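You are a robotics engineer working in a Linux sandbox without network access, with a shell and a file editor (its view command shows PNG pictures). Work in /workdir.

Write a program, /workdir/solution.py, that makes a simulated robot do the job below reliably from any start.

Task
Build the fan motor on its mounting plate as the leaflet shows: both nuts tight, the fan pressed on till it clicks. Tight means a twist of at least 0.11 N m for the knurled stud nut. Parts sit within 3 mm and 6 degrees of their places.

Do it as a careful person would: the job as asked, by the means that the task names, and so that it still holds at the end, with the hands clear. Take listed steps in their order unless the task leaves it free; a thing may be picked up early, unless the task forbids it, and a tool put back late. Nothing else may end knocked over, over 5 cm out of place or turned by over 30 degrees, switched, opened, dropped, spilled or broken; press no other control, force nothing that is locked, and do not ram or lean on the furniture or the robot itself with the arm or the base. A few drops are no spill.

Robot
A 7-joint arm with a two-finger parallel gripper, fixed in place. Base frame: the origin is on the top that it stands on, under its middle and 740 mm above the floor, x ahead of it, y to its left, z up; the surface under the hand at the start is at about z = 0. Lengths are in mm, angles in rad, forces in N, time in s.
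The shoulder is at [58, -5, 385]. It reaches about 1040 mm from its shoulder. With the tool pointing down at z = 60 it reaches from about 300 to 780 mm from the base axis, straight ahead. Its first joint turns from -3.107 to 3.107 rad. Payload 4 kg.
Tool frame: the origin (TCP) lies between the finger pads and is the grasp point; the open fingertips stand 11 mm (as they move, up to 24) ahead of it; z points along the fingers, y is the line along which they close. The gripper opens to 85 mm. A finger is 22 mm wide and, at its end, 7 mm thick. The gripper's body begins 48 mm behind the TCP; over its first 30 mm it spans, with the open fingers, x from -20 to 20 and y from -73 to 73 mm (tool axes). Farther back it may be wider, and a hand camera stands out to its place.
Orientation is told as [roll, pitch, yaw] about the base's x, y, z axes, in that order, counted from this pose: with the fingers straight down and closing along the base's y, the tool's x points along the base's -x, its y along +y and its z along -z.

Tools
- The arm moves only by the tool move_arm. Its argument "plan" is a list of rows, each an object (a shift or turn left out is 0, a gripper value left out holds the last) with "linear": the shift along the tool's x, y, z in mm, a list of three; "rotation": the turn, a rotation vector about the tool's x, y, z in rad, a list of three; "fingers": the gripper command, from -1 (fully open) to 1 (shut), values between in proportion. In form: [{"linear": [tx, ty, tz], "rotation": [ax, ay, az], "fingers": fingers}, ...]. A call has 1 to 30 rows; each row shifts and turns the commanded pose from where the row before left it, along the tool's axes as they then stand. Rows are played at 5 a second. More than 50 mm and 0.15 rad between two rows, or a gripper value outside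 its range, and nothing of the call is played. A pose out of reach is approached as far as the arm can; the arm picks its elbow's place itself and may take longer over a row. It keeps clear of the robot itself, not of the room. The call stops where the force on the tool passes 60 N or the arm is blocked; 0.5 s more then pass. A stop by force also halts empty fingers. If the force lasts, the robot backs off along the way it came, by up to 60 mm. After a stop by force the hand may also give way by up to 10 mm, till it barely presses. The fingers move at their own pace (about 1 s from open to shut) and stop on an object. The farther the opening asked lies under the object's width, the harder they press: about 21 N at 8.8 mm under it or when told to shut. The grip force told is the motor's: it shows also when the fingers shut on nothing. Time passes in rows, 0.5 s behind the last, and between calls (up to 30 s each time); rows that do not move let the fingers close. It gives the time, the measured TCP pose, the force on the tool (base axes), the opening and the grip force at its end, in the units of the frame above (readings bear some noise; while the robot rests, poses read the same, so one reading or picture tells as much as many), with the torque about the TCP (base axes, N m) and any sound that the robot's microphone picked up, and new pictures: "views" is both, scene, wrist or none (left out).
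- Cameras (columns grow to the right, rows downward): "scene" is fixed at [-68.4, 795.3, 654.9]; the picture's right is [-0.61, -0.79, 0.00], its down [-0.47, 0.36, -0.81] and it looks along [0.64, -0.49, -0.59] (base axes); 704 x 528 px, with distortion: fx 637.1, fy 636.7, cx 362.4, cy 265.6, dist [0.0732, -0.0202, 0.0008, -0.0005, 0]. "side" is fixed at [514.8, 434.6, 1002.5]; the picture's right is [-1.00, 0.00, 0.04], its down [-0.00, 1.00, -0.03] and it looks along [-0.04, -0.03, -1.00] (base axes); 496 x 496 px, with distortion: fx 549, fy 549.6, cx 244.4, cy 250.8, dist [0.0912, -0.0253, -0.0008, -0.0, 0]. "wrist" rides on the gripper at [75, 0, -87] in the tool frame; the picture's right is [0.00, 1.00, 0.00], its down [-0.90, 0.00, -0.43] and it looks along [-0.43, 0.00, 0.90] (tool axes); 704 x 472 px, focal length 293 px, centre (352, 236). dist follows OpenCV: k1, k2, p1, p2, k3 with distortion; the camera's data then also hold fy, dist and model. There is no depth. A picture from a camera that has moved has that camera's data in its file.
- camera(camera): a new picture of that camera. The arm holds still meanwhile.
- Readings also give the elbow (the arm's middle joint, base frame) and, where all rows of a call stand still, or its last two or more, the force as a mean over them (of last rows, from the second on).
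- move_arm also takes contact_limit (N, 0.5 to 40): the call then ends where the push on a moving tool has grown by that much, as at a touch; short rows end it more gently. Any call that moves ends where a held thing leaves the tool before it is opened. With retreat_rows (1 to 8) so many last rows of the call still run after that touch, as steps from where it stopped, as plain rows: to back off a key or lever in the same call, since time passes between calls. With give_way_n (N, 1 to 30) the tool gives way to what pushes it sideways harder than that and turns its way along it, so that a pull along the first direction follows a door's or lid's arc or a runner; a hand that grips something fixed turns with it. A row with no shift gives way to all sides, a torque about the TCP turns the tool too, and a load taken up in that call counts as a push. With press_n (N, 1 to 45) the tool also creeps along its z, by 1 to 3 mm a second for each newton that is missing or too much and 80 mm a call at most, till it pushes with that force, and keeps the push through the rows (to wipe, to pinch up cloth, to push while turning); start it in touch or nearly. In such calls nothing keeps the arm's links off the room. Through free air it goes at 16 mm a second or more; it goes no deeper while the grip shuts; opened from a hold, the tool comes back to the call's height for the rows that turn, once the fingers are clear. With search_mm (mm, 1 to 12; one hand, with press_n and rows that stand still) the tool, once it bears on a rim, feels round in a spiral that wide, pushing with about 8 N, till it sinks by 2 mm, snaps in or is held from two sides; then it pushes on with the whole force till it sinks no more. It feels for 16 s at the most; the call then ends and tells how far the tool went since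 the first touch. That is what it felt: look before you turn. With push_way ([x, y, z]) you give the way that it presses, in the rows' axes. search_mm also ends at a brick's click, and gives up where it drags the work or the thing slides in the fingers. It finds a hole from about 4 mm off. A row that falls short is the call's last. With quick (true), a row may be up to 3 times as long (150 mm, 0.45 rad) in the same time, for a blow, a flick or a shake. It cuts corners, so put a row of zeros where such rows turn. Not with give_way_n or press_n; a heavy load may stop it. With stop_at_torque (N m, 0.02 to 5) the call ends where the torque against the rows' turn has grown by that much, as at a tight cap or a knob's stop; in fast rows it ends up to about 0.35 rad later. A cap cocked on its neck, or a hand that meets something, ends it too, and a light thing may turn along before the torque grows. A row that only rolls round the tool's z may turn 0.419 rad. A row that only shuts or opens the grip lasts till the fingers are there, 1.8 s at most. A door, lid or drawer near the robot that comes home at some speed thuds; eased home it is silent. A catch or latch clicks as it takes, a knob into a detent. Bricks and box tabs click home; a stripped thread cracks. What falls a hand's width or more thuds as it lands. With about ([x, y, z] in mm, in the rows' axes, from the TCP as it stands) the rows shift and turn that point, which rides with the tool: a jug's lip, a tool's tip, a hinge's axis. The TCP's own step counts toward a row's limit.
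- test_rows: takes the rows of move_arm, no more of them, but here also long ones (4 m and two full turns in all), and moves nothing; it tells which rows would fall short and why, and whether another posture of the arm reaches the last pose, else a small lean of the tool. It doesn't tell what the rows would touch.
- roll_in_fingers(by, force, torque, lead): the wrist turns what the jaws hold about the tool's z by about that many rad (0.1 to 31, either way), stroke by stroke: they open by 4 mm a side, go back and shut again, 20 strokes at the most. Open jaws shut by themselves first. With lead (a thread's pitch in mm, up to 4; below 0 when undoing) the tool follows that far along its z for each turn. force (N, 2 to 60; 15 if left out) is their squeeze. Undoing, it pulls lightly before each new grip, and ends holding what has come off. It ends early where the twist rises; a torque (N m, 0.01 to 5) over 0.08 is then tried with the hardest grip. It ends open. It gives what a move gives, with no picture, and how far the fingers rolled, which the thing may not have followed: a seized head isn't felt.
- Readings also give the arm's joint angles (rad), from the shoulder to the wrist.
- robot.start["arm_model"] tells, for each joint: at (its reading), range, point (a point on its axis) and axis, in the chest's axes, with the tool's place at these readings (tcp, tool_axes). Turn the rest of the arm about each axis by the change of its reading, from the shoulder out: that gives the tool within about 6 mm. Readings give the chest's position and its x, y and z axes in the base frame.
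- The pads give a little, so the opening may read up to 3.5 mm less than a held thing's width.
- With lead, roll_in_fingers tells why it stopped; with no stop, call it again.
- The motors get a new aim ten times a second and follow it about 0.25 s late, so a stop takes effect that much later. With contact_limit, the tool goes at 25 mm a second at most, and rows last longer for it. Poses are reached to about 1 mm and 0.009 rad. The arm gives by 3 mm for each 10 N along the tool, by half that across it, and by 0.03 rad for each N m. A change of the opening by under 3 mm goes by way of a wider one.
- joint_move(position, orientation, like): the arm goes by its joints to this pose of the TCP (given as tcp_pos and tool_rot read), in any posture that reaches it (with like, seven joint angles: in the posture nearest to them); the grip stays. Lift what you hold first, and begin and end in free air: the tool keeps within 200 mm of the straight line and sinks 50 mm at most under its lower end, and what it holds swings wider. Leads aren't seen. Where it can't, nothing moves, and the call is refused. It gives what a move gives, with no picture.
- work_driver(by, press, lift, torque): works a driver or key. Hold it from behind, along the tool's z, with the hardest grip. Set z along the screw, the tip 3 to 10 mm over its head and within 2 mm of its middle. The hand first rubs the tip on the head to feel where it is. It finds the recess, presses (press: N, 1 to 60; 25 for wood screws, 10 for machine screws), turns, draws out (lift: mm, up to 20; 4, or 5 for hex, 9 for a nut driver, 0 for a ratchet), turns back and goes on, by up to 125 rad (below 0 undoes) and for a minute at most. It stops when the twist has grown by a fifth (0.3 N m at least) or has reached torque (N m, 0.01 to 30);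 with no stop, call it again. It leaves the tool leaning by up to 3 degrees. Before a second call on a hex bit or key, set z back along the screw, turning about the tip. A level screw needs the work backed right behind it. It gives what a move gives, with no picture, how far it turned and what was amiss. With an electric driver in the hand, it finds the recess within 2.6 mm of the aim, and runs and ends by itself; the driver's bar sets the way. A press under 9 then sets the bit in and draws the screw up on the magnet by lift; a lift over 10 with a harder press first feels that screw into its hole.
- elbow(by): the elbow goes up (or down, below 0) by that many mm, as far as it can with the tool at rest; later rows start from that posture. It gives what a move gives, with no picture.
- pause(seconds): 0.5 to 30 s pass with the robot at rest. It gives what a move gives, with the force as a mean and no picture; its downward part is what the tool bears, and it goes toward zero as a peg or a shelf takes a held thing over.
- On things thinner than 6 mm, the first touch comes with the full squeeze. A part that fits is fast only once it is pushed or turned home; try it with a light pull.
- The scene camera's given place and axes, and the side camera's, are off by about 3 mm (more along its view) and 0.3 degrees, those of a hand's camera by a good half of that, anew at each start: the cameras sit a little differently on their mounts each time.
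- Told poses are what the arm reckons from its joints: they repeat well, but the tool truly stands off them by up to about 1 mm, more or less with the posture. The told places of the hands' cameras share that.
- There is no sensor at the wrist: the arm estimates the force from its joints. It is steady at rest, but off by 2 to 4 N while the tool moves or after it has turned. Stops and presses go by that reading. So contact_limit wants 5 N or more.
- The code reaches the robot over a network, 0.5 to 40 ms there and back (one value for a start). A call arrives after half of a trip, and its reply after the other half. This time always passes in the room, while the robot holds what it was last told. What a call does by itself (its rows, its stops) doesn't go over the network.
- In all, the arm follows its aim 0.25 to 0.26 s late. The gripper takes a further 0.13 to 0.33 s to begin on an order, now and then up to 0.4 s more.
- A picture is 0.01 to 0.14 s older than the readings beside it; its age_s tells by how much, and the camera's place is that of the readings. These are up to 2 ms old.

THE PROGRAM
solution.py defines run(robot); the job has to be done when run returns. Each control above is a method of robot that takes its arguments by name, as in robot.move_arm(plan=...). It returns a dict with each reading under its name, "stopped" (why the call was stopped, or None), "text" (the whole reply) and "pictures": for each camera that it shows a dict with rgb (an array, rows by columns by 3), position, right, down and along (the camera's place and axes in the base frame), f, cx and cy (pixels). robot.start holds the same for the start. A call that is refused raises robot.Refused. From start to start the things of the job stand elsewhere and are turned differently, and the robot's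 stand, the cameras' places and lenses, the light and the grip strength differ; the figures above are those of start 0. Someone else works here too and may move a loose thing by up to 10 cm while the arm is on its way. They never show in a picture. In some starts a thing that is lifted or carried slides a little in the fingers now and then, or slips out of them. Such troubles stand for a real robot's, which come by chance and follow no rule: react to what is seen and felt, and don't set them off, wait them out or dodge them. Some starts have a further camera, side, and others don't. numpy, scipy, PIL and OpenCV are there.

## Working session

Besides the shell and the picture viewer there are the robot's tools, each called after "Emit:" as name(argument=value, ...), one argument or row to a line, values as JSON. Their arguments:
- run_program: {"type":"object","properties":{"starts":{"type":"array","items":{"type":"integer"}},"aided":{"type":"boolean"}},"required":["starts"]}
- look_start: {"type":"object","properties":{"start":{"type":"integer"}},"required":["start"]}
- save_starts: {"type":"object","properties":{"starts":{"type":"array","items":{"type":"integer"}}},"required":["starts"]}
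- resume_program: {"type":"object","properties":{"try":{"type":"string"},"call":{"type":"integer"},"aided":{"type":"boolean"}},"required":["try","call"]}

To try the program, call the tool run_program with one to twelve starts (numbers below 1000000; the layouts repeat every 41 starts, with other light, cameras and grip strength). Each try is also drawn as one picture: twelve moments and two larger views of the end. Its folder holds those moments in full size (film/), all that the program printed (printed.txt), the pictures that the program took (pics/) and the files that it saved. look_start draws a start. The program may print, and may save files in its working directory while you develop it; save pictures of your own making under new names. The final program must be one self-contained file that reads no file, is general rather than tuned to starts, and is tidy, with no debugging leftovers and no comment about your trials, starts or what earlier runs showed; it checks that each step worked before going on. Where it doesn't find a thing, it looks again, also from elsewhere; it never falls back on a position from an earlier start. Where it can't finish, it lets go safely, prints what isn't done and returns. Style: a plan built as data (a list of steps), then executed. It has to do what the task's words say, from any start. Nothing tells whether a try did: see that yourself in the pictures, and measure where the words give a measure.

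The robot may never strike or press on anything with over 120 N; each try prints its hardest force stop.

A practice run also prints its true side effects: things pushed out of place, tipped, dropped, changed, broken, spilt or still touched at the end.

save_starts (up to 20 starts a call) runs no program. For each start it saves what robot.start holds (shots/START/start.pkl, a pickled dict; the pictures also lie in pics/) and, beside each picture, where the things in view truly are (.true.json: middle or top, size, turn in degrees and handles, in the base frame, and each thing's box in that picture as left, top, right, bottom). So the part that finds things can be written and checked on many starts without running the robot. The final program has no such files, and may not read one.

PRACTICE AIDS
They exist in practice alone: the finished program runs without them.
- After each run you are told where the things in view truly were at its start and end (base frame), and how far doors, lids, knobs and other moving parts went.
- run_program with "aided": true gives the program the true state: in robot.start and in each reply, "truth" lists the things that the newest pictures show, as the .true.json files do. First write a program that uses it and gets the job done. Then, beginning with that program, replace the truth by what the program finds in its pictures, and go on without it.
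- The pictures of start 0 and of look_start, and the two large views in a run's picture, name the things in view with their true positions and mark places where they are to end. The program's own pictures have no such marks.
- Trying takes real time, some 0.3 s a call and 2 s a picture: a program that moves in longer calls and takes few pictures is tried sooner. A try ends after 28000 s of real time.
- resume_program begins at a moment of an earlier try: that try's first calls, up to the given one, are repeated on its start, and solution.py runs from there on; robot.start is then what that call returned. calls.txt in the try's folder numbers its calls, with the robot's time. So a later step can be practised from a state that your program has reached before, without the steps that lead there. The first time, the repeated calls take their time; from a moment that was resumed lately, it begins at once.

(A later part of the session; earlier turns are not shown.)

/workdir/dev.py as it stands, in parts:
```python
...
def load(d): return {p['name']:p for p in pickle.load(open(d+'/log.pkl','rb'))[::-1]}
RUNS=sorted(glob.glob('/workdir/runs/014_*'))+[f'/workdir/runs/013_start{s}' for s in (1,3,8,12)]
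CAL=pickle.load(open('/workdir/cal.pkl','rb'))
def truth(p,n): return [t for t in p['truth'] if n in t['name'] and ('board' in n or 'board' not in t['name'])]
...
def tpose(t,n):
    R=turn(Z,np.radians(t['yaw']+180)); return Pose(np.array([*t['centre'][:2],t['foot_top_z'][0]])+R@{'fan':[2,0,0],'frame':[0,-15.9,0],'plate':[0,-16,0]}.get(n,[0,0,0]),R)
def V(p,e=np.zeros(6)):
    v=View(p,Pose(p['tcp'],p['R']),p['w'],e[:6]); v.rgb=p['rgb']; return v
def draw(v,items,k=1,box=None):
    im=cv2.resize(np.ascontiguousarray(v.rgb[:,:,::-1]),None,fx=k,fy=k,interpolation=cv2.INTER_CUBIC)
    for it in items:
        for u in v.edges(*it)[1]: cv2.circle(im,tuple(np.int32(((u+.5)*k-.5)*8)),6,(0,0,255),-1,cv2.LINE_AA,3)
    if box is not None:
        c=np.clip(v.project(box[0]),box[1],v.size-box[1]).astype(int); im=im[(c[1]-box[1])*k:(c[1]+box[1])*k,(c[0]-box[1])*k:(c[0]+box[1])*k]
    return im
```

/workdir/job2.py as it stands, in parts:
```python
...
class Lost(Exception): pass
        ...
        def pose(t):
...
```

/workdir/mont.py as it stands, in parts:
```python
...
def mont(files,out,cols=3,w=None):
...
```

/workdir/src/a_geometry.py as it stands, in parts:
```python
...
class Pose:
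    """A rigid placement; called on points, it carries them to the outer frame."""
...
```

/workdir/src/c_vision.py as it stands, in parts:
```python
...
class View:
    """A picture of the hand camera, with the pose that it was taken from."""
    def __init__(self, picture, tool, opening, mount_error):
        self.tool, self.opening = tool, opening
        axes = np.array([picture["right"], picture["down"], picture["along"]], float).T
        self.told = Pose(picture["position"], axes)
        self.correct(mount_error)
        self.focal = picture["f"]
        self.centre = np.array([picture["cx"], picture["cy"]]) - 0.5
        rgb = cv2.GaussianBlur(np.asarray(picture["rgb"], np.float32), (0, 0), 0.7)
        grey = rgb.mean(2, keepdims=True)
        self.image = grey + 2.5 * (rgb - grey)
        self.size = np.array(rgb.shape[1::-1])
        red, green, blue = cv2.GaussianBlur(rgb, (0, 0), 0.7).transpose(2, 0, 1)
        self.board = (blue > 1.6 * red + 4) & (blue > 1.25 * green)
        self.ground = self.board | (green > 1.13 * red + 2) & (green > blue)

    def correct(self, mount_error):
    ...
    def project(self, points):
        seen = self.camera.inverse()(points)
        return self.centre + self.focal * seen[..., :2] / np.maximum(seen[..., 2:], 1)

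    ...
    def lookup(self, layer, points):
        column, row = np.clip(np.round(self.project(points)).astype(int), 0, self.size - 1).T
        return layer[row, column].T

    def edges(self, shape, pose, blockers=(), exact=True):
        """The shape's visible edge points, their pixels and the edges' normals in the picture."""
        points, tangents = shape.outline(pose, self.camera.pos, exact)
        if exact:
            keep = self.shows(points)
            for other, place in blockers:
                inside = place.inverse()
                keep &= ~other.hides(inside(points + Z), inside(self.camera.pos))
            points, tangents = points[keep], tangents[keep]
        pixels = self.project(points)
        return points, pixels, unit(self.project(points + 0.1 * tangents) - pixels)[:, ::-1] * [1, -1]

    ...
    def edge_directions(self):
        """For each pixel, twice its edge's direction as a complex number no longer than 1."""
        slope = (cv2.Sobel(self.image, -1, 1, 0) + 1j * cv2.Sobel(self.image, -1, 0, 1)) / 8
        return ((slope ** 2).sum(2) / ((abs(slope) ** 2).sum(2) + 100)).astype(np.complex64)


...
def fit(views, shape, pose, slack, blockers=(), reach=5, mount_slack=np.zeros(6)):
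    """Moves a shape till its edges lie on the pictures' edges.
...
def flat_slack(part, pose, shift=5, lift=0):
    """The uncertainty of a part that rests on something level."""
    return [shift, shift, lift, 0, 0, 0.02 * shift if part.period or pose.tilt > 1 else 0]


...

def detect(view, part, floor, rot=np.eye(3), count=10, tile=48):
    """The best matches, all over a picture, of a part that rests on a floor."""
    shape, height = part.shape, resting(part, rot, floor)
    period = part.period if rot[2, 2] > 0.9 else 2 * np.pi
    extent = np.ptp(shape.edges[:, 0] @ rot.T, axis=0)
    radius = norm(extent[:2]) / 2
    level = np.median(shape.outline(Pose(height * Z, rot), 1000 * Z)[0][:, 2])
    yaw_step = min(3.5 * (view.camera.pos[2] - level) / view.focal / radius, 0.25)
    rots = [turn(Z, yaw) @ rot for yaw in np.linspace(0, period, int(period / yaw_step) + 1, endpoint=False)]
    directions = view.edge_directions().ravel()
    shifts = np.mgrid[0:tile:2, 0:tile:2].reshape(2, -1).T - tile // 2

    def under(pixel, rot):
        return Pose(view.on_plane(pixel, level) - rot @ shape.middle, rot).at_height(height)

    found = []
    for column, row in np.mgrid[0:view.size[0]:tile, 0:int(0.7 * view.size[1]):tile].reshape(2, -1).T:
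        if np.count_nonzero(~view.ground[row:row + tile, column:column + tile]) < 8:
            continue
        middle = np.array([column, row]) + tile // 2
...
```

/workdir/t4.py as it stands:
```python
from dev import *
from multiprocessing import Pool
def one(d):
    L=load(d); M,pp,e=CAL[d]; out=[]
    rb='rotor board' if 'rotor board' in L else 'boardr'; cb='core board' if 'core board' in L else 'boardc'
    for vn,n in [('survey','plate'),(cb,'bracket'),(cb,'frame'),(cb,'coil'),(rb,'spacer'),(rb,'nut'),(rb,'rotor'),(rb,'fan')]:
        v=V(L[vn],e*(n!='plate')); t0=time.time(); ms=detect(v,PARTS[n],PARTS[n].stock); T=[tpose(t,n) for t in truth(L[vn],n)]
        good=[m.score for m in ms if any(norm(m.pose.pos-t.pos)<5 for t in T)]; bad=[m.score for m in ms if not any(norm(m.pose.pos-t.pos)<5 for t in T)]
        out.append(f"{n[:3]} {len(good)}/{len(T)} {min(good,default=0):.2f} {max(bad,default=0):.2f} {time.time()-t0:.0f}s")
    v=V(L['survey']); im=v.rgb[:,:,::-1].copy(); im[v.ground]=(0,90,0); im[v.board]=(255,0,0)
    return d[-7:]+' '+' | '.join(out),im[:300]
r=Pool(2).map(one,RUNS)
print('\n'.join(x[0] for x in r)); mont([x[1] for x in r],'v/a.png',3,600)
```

View /workdir/start0/pics/000_scene.png

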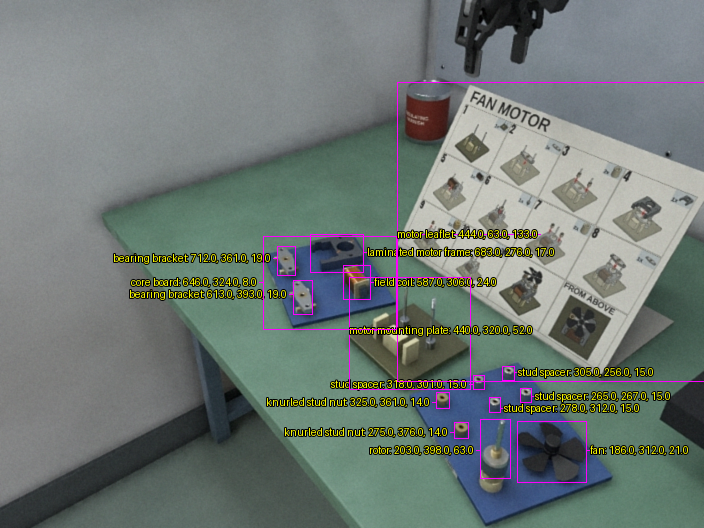

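```bash
cd /workdir && cat mont.py && cat > t5.py <<'E'
from dev import *
L=load(RUNS[0]); print(RUNS[0],list(L)[::-1])
mont([L[k]['rgb'][:,:,::-1] for k in ['survey','rotor board','core board','plate0.0','3frame_hi','3frame_hover']],'v/a.png',2,704)
E
python3 t5.py
```

```text
import sys,cv2,numpy as np
def mont(files,out,cols=3,w=None):
    ims=[cv2.imread(f) if isinstance(f,str) else f for f in files]
    if w: ims=[cv2.resize(i,(w,int(i.shape[0]*w/i.shape[1])),interpolation=cv2.INTER_AREA if w<i.shape[1] else cv2.INTER_CUBIC) for i in ims]
    H=max(i.shape[0] for i in ims);W=max(i.shape[1] for i in ims)
    rows=(len(ims)+cols-1)//cols
    M=np.zeros((rows*H,cols*W,3),np.uint8)
    for k,i in enumerate(ims):
        M[k//cols*H:k//cols*H+i.shape[0],k%cols*W:k%cols*W+i.shape[1]]=i
    cv2.imwrite(out,M)
if __name__=='__main__':
    mont(sys.argv[4:],sys.argv[1],int(sys.argv[2]),int(sys.argv[3]) or None)
/workdir/runs/014_start10 ['survey', 'plate-3.1', 'plate-1.6', 'plate0.0', 'rotor board', 'core board', '0bracket_hi', '0bracket_lo', '0bracket_shut', '0bracket_up', '0bracket_hover', '0bracket_done', '1spacer_hi', '1spacer_lo', '1spacer_shut', '1spacer_up', '1spacer_hover', '1spacer_done', '2spacer_hi', '2spacer_lo', '2spacer_shut', '2spacer_up', '2spacer_hover', '2spacer_done', '3frame_hi', '3frame_lo', '3frame_shut', '3frame_up', '3frame_hover', '3frame_done', '4coil_hi', '4coil_lo', '4coil_shut', '4coil_up', '4coil_hover', '4coil_done', '5rotor_hi', '5rotor_lo', '5rotor_shut', '5rotor_up', '5rotor_hover', '5rotor_done', '6spacer_hi', '6spacer_lo', '6spacer_shut', '6spacer_up', '6spacer_hover', '6spacer_done', '7spacer_hi', '7spacer_lo', '7spacer_shut', '7spacer_up', '7spacer_hover', '7spacer_done', '8bracket_hi', '8bracket_lo', '8bracket_shut', '8bracket_up', '8bracket_hover',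 '8bracket_done', '9nut_hi', '9nut_lo', '9nut_shut', '9nut_up', '9nut_hover']
```

View /workdir/v/a.png

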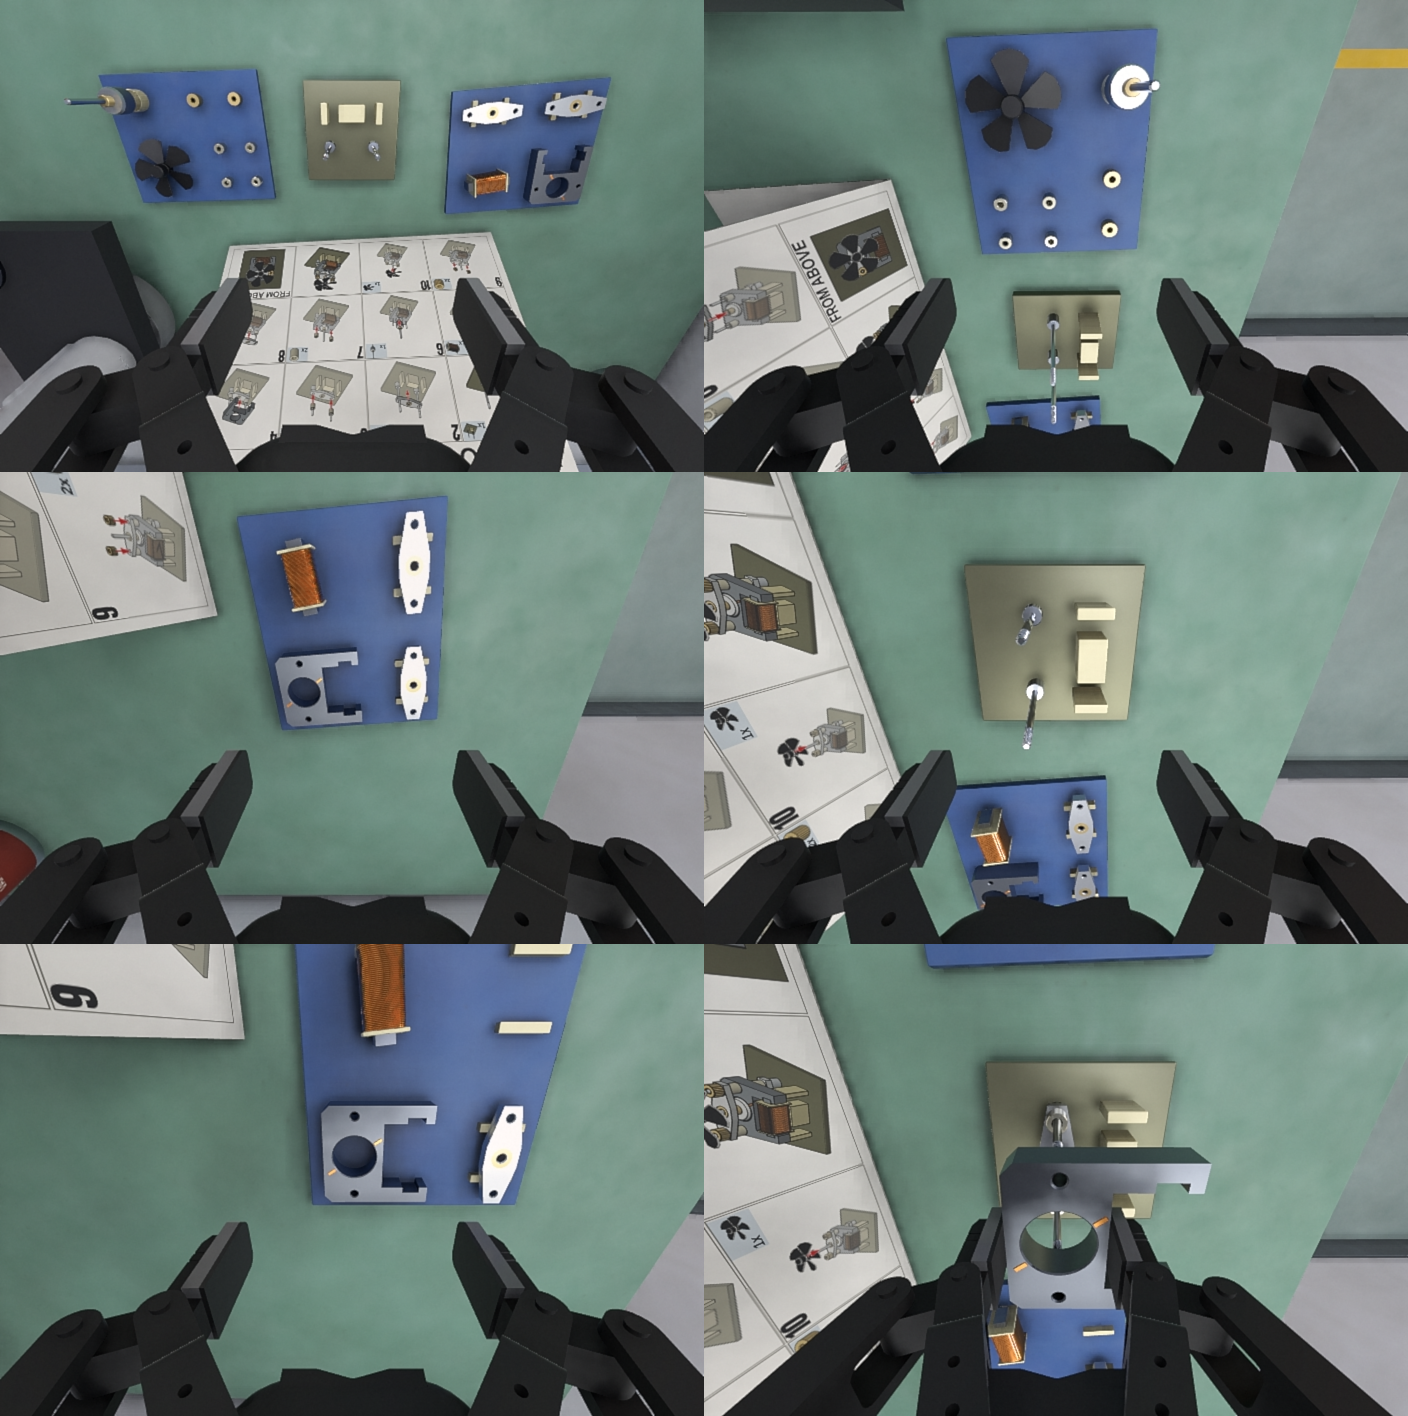

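```bash
cd /workdir && cat > t5.py <<'E'
from dev import *
def col(v,p):
    c,r=np.round(v.project(np.array(p,float))).astype(int); x=v.rgb[r-1:r+2,c-1:c+2].reshape(-1,3).mean(0); return x
for d in RUNS:
    L=load(d); M,pp,e=CAL[d]; v=V(L['survey'],e)
    rgb=cv2.GaussianBlur(v.rgb.astype(np.float32),(0,0),1.0)
    tab=rgb[5:50,200:500].reshape(-1,3); lr=np.log(tab[:,1]/tab[:,0])
    cb=L['core board' if 'core board' in L else 'boardc']; vb=V(cb,e)
    c=truth(cb,'core board')[0]['centre']; b=col(vb,[c[0],c[1]+15,8]); co=truth(cb,'coil')[0]['centre']; cc=col(vb,[co[0],co[1],36])
    pl=col(v,np.array(M)+[0,-35,10]); lf=np.median(rgb[300:400,300:400].reshape(-1,3),0)
    print(d[-7:],'table',np.median(tab,0).astype(int),np.percentile(lr,[1,50]),'board',b.astype(int),'plate',pl.astype(int),'leaf',lf.astype(int),'coil',cc.astype(int))
E
python3 t5.py
```

```text
start10 table [123 154 141] [0.2  0.23] board [ 86 109 152] plate [97 98 82] leaf [200 197 193] coil [144  78  36]
start11 table [135 173 153] [0.19 0.25] board [ 97 126 172] plate [113 116  92] leaf [219 221 210] coil [158  92  45]
start13 table [117 145 128] [0.17 0.21] board [ 85 104 142] plate [96 95 76] leaf [182 178 169] coil [120  60  22]
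start14 table [119 147 126] [0.18 0.21] board [ 81  99 134] plate [93 92 71] leaf [196 191 178] coil [137  71  30]
_start2 table [185 222 196] [0.16 0.18] board [132 160 212] plate [143 140 114] leaf [253 253 252] coil [180  94  42]
start29 table [120 153 139] [0.21 0.24] board [ 94 120 166] plate [93 97 79] leaf [195 198 193] coil [140  80  38]
start34 table [136 169 149] [0.19 0.22] board [ 87 109 146] plate [107 108  85] leaf [222 220 208] coil [140  79  37]
_start4 table [156 189 163] [0.16 0.19] board [119 144 188] plate [125 123  95] leaf [242 239 221] coil [155  82  34]
_start5 table [149 178 158] [0.16 0.18] board [113 136 182] plate [119 116  92] leaf [235 228 219] coil [181  96  43]
_start6 table [110 139 120] [0.2  0.23] board [ 86 106 145] plate [89 88 70] leaf [199 195 185] coil [138  75  33]
_start7 table [151 180 162] [0.15 0.17] board [101 121 164] plate [123 120  98] leaf [231 221 215] coil [156  83  37]
_start9 table [110 136 112] [0.17 0.21] board [ 81  99 129] plate [88 85 64] leaf [181 175 159] coil [132  68  27]
_start1 table [127 157 142] [0.18 0.21] board [ 97 121 169] plate [98 97 79] leaf [213 209 204] coil [152  91  48]
_start3 table [156 178 154] [0.1  0.14] board [107 122 161] plate [119 111  87] leaf [248 228 213] coil [173  85  37]
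_start8 table [128 171 158] [0.03 0.29] board [ 88 117 161] plate [101 110  92] leaf [195 206 203] coil [148  81  36]
start12 table [124 153 133] [0.2  0.21] board [ 87 111 149] plate [93 93 72] leaf [190 188 181] coil [138  71  28]
```

```bash
cd /workdir && python3 - <<'E'
import pickle,numpy as np
s=pickle.load(open('shots/0/start.pkl','rb'))
print([ (k) for k in s]); 
for j in s['arm_model']['joints'] if 'joints' in s['arm_model'] else s['arm_model']: print(j)
print(np.array([pickle.load(open(f'shots/{i}/start.pkl','rb'))['chest position'] for i in range(41)]).std(0))
E
python3 - <<'E'
import re
p='/workdir/src/c_vision.py'; s=open(p).read()
s=s.replace("""        self.board = (blue > 1.6 * red + 4) & (blue > 1.25 * green)
        self.ground = self.board | (green > 1.13 * red + 2) & (green > blue)
""","""        self.board = (blue > 1.35 * red + 4) & (blue > 1.24 * green + 2)
        self.table = (green > 1.08 * red + 1) & (green > blue) & (blue > 0.93 * red)
        self.ground = self.board | self.table
""")
s=s.replace('''    def edges(self, shape''','''    def boards(self):
        """The middles of the blue boards on which the parts are laid out."""
        grid = np.mgrid[0:900:4, -700:700:4].transpose(1, 2, 0)
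        blue = self.lookup(self.board, np.insert(grid, 2, BOARD, axis=2))
        blue = cv2.morphologyEx(np.uint8(blue), cv2.MORPH_CLOSE, np.ones((9, 9)))
        _, _, stats, middles = cv2.connectedComponentsWithStats(blue)
        return [grid[int(row), int(column)] for (*_, area), (column, row) in zip(stats, middles) if 500 < area < 3500]

    def edges(self, shape''')
open(p,'w').write(s)
E
cat > t5.py <<'E'
from dev import *
bad=0
for i in range(60):
    s=pickle.load(open(f'shots/{i}/start.pkl','rb')); import json
    v=View(s['pictures']['scene'],Pose(),85,np.zeros(6)); b=v.boards()
    print(i,[x.tolist() for x in b],end=' | ' if i%4<3 else '\n')
ims=[]
for d in RUNS:
    L=load(d); v=V(L['survey']); print([x.tolist() for x in v.boards()],[t['centre'][:2] for t in truth(L['survey'],'board')])
E
python3 t5.py; python3 t4.py
```

```text
['stopped', 'text', 'clock', 'tcp_pos', 'tool_rot', 'ft_force', 'torque', 'grip_width', 'finger_force', 'joint angles', 'elbow', 'chest position', 'chest axes', 'pictures', 'arm_model']
at
range
point
axis
slides
tcp
tool_axes
[0.0935772  0.10907649 0.0968265 ]
0 [[236, 332], [636, 328]] | 1 [[248, 332], [616, 356]] | 2 [[304, 264], [684, 280]] | 3 [[264, 268], [688, 292]]
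4 [[240, 324], [700, 320]] | 5 [[236, 316], [588, 312]] | 6 [[240, 312], [652, 300]] | 7 [[232, 320], [648, 320]]
8 [[192, 320], [640, 348]] | 9 [[232, 292], [624, 312]] | 10 [[220, 312], [672, 304]] | 11 [[276, 344], [708, 344]]
12 [[224, 320], [680, 320]] | 13 [[236, 308], [676, 340]] | 14 [[216, 340], [620, 324]] | 15 [[220, 324], [656, 300]]
16 [[204, 340], [652, 308]] | 17 [[284, 304], [628, 332]] | 18 [[208, 340], [632, 308]] | 19 [[204, 336], [640, 336]]
20 [[256, 296], [632, 300]] | 21 [[248, 336], [668, 324]] | 22 [[300, 292], [716, 296]] | 23 [[212, 352], [628, 308]]
24 [[252, 292], [636, 288]] | 25 [[240, 332], [664, 304]] | 26 [[220, 340], [676, 324]] | 27 [[248, 304], [656, 340]]
28 [[240, 316], [652, 332]] | 29 [[244, 308], [652, 340]] | 30 [[224, 352], [656, 352]] | 31 [[204, 340], [624, 344]]
32 [[204, 416], [604, 360]] | 33 [[212, 340], [636, 300]] | 34 [[200, 372], [628, 332]] | 35 [[268, 344], [680, 312]]
36 [[212, 340], [656, 328]] | 37 [[252, 308], [644, 320]] | 38 [[220, 316], [668, 308]] | 39 [[244, 312], [676, 332]]
40 [[236, 336], [664, 340]] | 41 [[232, 328], [628, 324]] | 42 [[284, 320], [632, 316]] | 43 [[300, 264], [688, 264]]
44 [[276, 248], [684, 288]] | 45 [[236, 332], [672, 360]] | 46 [[228, 320], [620, 300]] | 47 [[248, 308], [656, 308]]
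48 [[244, 300], [652, 312]] | 49 [[216, 340], [644, 340]] | 50 [[232, 292], [628, 312]] | 51 [[220, 312], [680, 304]]
52 [[276, 336], [700, 336]] | 53 [[216, 316], [664, 324]] | 54 [[252, 296], [692, 336]] | 55 [[204, 356], [624, 324]]
56 [[216, 320], [632, 316]] | 57 [[216, 332], [672, 288]] | 58 [[244, 320], [680, 348]] | 59 [[220, 352], [632, 316]]
[[224, 308], [668, 296]] [[223.0, 308.0], [677.0, 294.0]]
[[280, 332], [700, 332]] [[280.0, 334.0], [708.0, 331.0]]
[[256, 300], [680, 332]] [[256.0, 301.0], [689.0, 332.0]]
[[224, 340], [624, 320]] [[631.0, 321.0], [222.0, 342.0]]
[[304, 264], [680, 268]] [[305.0, 266.0], [691.0, 264.0]]
[[244, 308], [652, 336]] [[248.0, 307.0], [657.0, 334.0]]
[[220, 348], [628, 316]] [[632.0, 314.0], [219.0, 348.0]]
[[236, 324], [660, 348]] [[236.0, 323.0], [667.0, 348.0]]
[[236, 324], [624, 296]] [[629.0, 295.0], [234.0, 323.0]]
[[256, 308], [648, 300]] [[251.0, 311.0], [654.0, 299.0]]
[[236, 320], [648, 324]] [[241.0, 323.0], [656.0, 321.0]]
[[236, 292], [624, 312]] [[634.0, 310.0], [237.0, 296.0]]
[[244, 324], [644, 328]] [[244.0, 325.0], [654.0, 326.0]]
[[280, 256], [680, 288]] [[279.0, 257.0], [689.0, 290.0]]
[[228, 344], [644, 340]] [[651.0, 342.0], [228.0, 345.0]]
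[[228, 320], [668, 324]] [[225.0, 321.0], [674.0, 326.0]]
start10 pla 1/1 0.75 0.46 6s | bra 2/2 0.91 0.29 1s | fra 1/1 0.92 0.26 4s | coi 1/1 0.75 0.53 1s | spa 4/4 0.84 0.51 0s | nut 2/2 0.87 0.62 0s | rot 1/1 0.89 0.22 0s | fan 1/1 0.85 0.22 1s
start11 pla 1/1 0.74 0.46 5s | bra 2/2 0.81 0.34 1s | fra 1/1 0.92 0.34 2s | coi 1/1 0.67 0.42 1s | spa 4/4 0.70 0.44 0s | nut 2/2 0.79 0.47 0s | rot 1/1 0.82 0.34 0s | fan 1/1 0.82 0.29 1s
start13 pla 1/1 0.61 0.49 6s | bra 2/2 0.90 0.34 1s | fra 1/1 0.91 0.31 3s | coi 1/1 0.67 0.65 1s | spa 3/4 0.81 0.49 0s | nut 2/2 0.85 0.60 0s | rot 1/1 0.88 0.28 0s | fan 1/1 0.81 0.54 1s
start14 pla 1/1 0.70 0.35 5s | bra 2/2 0.93 0.31 1s | fra 1/1 0.93 0.30 3s | coi 1/1 0.73 0.54 1s | spa 4/4 0.77 0.53 0s | nut 2/2 0.92 0.54 0s | rot 1/1 0.88 0.25 0s | fan 1/1 0.86 0.23 1s
_start2 pla 1/1 0.71 0.44 6s | bra 2/2 0.68 0.37 1s | fra 1/1 0.93 0.31 3s | coi 1/1 0.72 0.64 1s | spa 4/4 0.63 0.35 0s | nut 2/2 0.71 0.52 0s | rot 1/1 0.74 0.30 0s | fan 1/1 0.86 0.28 1s
start29 pla 1/1 0.79 0.40 5s | bra 2/2 0.90 0.35 1s | fra 1/1 0.92 0.30 2s | coi 1/1 0.75 0.60 1s | spa 4/4 0.83 0.65 0s | nut 2/2 0.88 0.61 0s | rot 1/1 0.85 0.27 0s | fan 1/1 0.83 0.25 1s
start34 pla 1/1 0.82 0.44 6s | bra 2/2 0.96 0.28 1s | fra 1/1 0.94 0.30 3s | coi 1/1 0.71 0.52 1s | spa 4/4 0.92 0.58 0s | nut 2/2 0.97 0.61 0s | rot 1/1 0.85 0.26 0s | fan 1/1 0.79 0.23 1s
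_start4 pla 1/1 0.75 0.47 5s | bra 2/2 0.76 0.28 1s | fra 1/1 0.95 0.35 3s | coi 1/1 0.78 0.45 1s | spa 4/4 0.75 0.49 0s | nut 2/2 0.88 0.59 0s | rot 1/1 0.81 0.27 0s | fan 1/1 0.85 0.27 1s
_start5 pla 1/1 0.77 0.40 5s | bra 2/2 0.61 0.25 1s | fra 1/1 0.84 0.26 3s | coi 1/1 0.69 0.39 1s | spa 3/4 0.64 0.51 0s | nut 2/2 0.67 0.46 0s | rot 1/1 0.83 0.28 0s | fan 1/1 0.81 0.39 1s
_start6 pla 1/1 0.83 0.39 6s | bra 2/2 0.92 0.33 1s | fra 1/1 0.89 0.27 3s | coi 1/1 0.70 0.55 1s | spa 4/4 0.91 0.49 0s | nut 2/2 0.94 0.50 0s | rot 1/1 0.83 0.69 0s | fan 1/1 0.80 0.26 1s
_start7 pla 1/1 0.76 0.40 6s | bra 2/2 0.81 0.33 1s | fra 1/1 0.95 0.31 3s | coi 1/1 0.69 0.53 1s | spa 4/4 0.93 0.51 0s | nut 2/2 0.93 0.47 0s | rot 1/1 0.84 0.25 0s | fan 1/1 0.86 0.25 1s
_start9 pla 1/1 0.76 0.36 7s | bra 2/2 0.94 0.30 1s | fra 1/1 0.95 0.35 4s | coi 1/1 0.74 0.54 1s | spa 4/4 0.87 0.45 0s | nut 2/2 0.92 0.55 0s | rot 1/1 0.90 0.26 0s | fan 1/1 0.82 0.22 1s
_start1 pla 1/1 0.70 0.43 6s | bra 2/2 0.97 0.35 1s | fra 1/1 0.95 0.32 3s | coi 1/1 0.80 0.55 1s | spa 3/4 0.90 0.60 0s | nut 2/2 0.95 0.59 0s | rot 1/1 0.85 0.31 0s | fan 1/1 0.85 0.25 1s
_start3 pla 1/1 0.66 0.42 7s | bra 2/2 0.69 0.31 1s | fra 1/1 0.79 0.31 4s | coi 1/1 0.73 0.75 1s | spa 3/4 0.37 0.48 0s | nut 2/2 0.72 0.56 0s | rot 1/1 0.83 0.27 0s | fan 1/1 0.77 0.26 1s
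_start8 pla 1/1 0.81 0.35 8s | bra 2/2 0.82 0.29 1s | fra 1/1 0.83 0.31 3s | coi 1/1 0.75 0.60 1s | spa 3/4 0.72 0.48 0s | nut 2/2 0.79 0.47 0s | rot 1/1 0.85 0.37 0s | fan 1/1 0.83 0.28 1s
start12 pla 1/1 0.72 0.41 7s | bra 2/2 0.87 0.33 1s | fra 1/1 0.93 0.32 3s | coi 1/1 0.49 0.57 1s | spa 2/4 0.93 0.58 0s | nut 2/2 0.95 0.57 0s | rot 1/1 0.90 0.22 0s | fan 1/1 0.86 0.48 1s
```

```bash
cd /workdir && python3 - <<'E'
p='/workdir/src/c_vision.py'; s=open(p).read()
s=s.replace("rot=np.eye(3), count=10, tile=48):","rot=np.eye(3), count=12):")
s=s.replace("    directions = view.edge_directions().ravel()\n","    directions = view.edge_directions().ravel()\n    tile = 48 if len(rots) > 1 else 20\n")
open(p,'w').write(s)
E
cat > t5.py <<'E'
from dev import *
ims=[]
for d in RUNS:
    L=load(d); M,pp,e=CAL[d]
    rb='rotor board' if 'rotor board' in L else 'boardr'; cb='core board' if 'core board' in L else 'boardc'
    v=V(L[rb],e); ms=detect(v,SPACER,8); print(d[-7:],np.array([m.score for m in ms[:6]]),end=' ')
    v=V(L[cb],e); ms=detect(v,COIL,8); T=tpose(truth(L[cb],'coil')[0],'coil')
    print([(round(m.score,2),np.round(m.pose.pos-T.pos,1)[:2].tolist()) for m in ms[:2]], round(fit([v],COIL.shape,T,flat_slack(COIL,T)).score,2))
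    if d[-2:] in('12','t3','13','t2'): ims+=[draw(v,[(COIL.shape,m.pose)],4,(m.pose.pos+16*Z,50)) for m in ms[:2]]
mont(ims,'v/a.png',4)
E
python3 t5.py
```

```text
start10 [0.95 0.9  0.88 0.84 0.51 0.51] [(np.float64(0.75), [-1.4, 0.7]), (np.float64(0.53), [174.9, 160.7])] 0.73
start11 [0.95 0.94 0.71 0.7  0.47 0.44] [(np.float64(0.67), [-0.1, -0.1]), (np.float64(0.42), [64.2, -35.7])] 0.76
start13 [0.9  0.89 0.83 0.81 0.57 0.49] [(np.float64(0.67), [-0.8, 0.7]), (np.float64(0.65), [183.9, 147.0])] 0.68
start14 [0.94 0.92 0.91 0.91 0.53 0.48] [(np.float64(0.73), [-0.2, 1.9]), (np.float64(0.54), [181.1, -76.9])] 0.73
_start2 [0.87 0.8  0.64 0.63 0.45 0.35] [(np.float64(0.72), [-1.0, 0.7]), (np.float64(0.64), [182.1, 153.2])] 0.73
start29 [0.91 0.91 0.86 0.83 0.65 0.48] [(np.float64(0.75), [-0.9, 0.4]), (np.float64(0.6), [195.1, 120.6])] 0.76
start34 [0.97 0.95 0.95 0.92 0.58 0.49] [(np.float64(0.71), [-0.6, -0.8]), (np.float64(0.52), [186.3, 149.0])] 0.69
_start4 [0.93 0.92 0.8  0.75 0.39 0.36] [(np.float64(0.78), [-0.0, -0.0]), (np.float64(0.45), [74.1, 0.4])] 0.77
_start5 [0.92 0.88 0.85 0.64 0.51 0.49] [(np.float64(0.69), [0.2, -0.7]), (np.float64(0.39), [73.6, -8.5])] 0.71
_start6 [0.95 0.92 0.91 0.91 0.51 0.44] [(np.float64(0.7), [0.2, -1.5]), (np.float64(0.55), [179.7, 157.8])] 0.72
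_start7 [0.95 0.95 0.93 0.93 0.56 0.51] [(np.float64(0.69), [-1.1, 1.0]), (np.float64(0.53), [187.7, 145.9])] 0.7
_start9 [0.93 0.9  0.88 0.87 0.45 0.43] [(np.float64(0.74), [-1.3, -0.6]), (np.float64(0.54), [172.3, 160.4])] 0.74
_start1 [0.96 0.93 0.93 0.9  0.6  0.48] [(np.float64(0.8), [-0.4, -0.5]), (np.float64(0.55), [182.5, 135.4])] 0.8
_start3 [0.8  0.74 0.71 0.7  0.35 0.35] [(np.float64(0.75), [189.2, 139.5]), (np.float64(0.73), [-0.4, 0.5])] 0.73
_start8 [0.94 0.83 0.74 0.71 0.48 0.33] [(np.float64(0.75), [-0.9, -0.2]), (np.float64(0.6), [176.2, 137.1])] 0.75
start12 [0.94 0.94 0.93 0.92 0.58 0.49] [(np.float64(0.57), [157.3, 140.5]), (np.float64(0.49), [-0.6, 0.4])] 0.78
```

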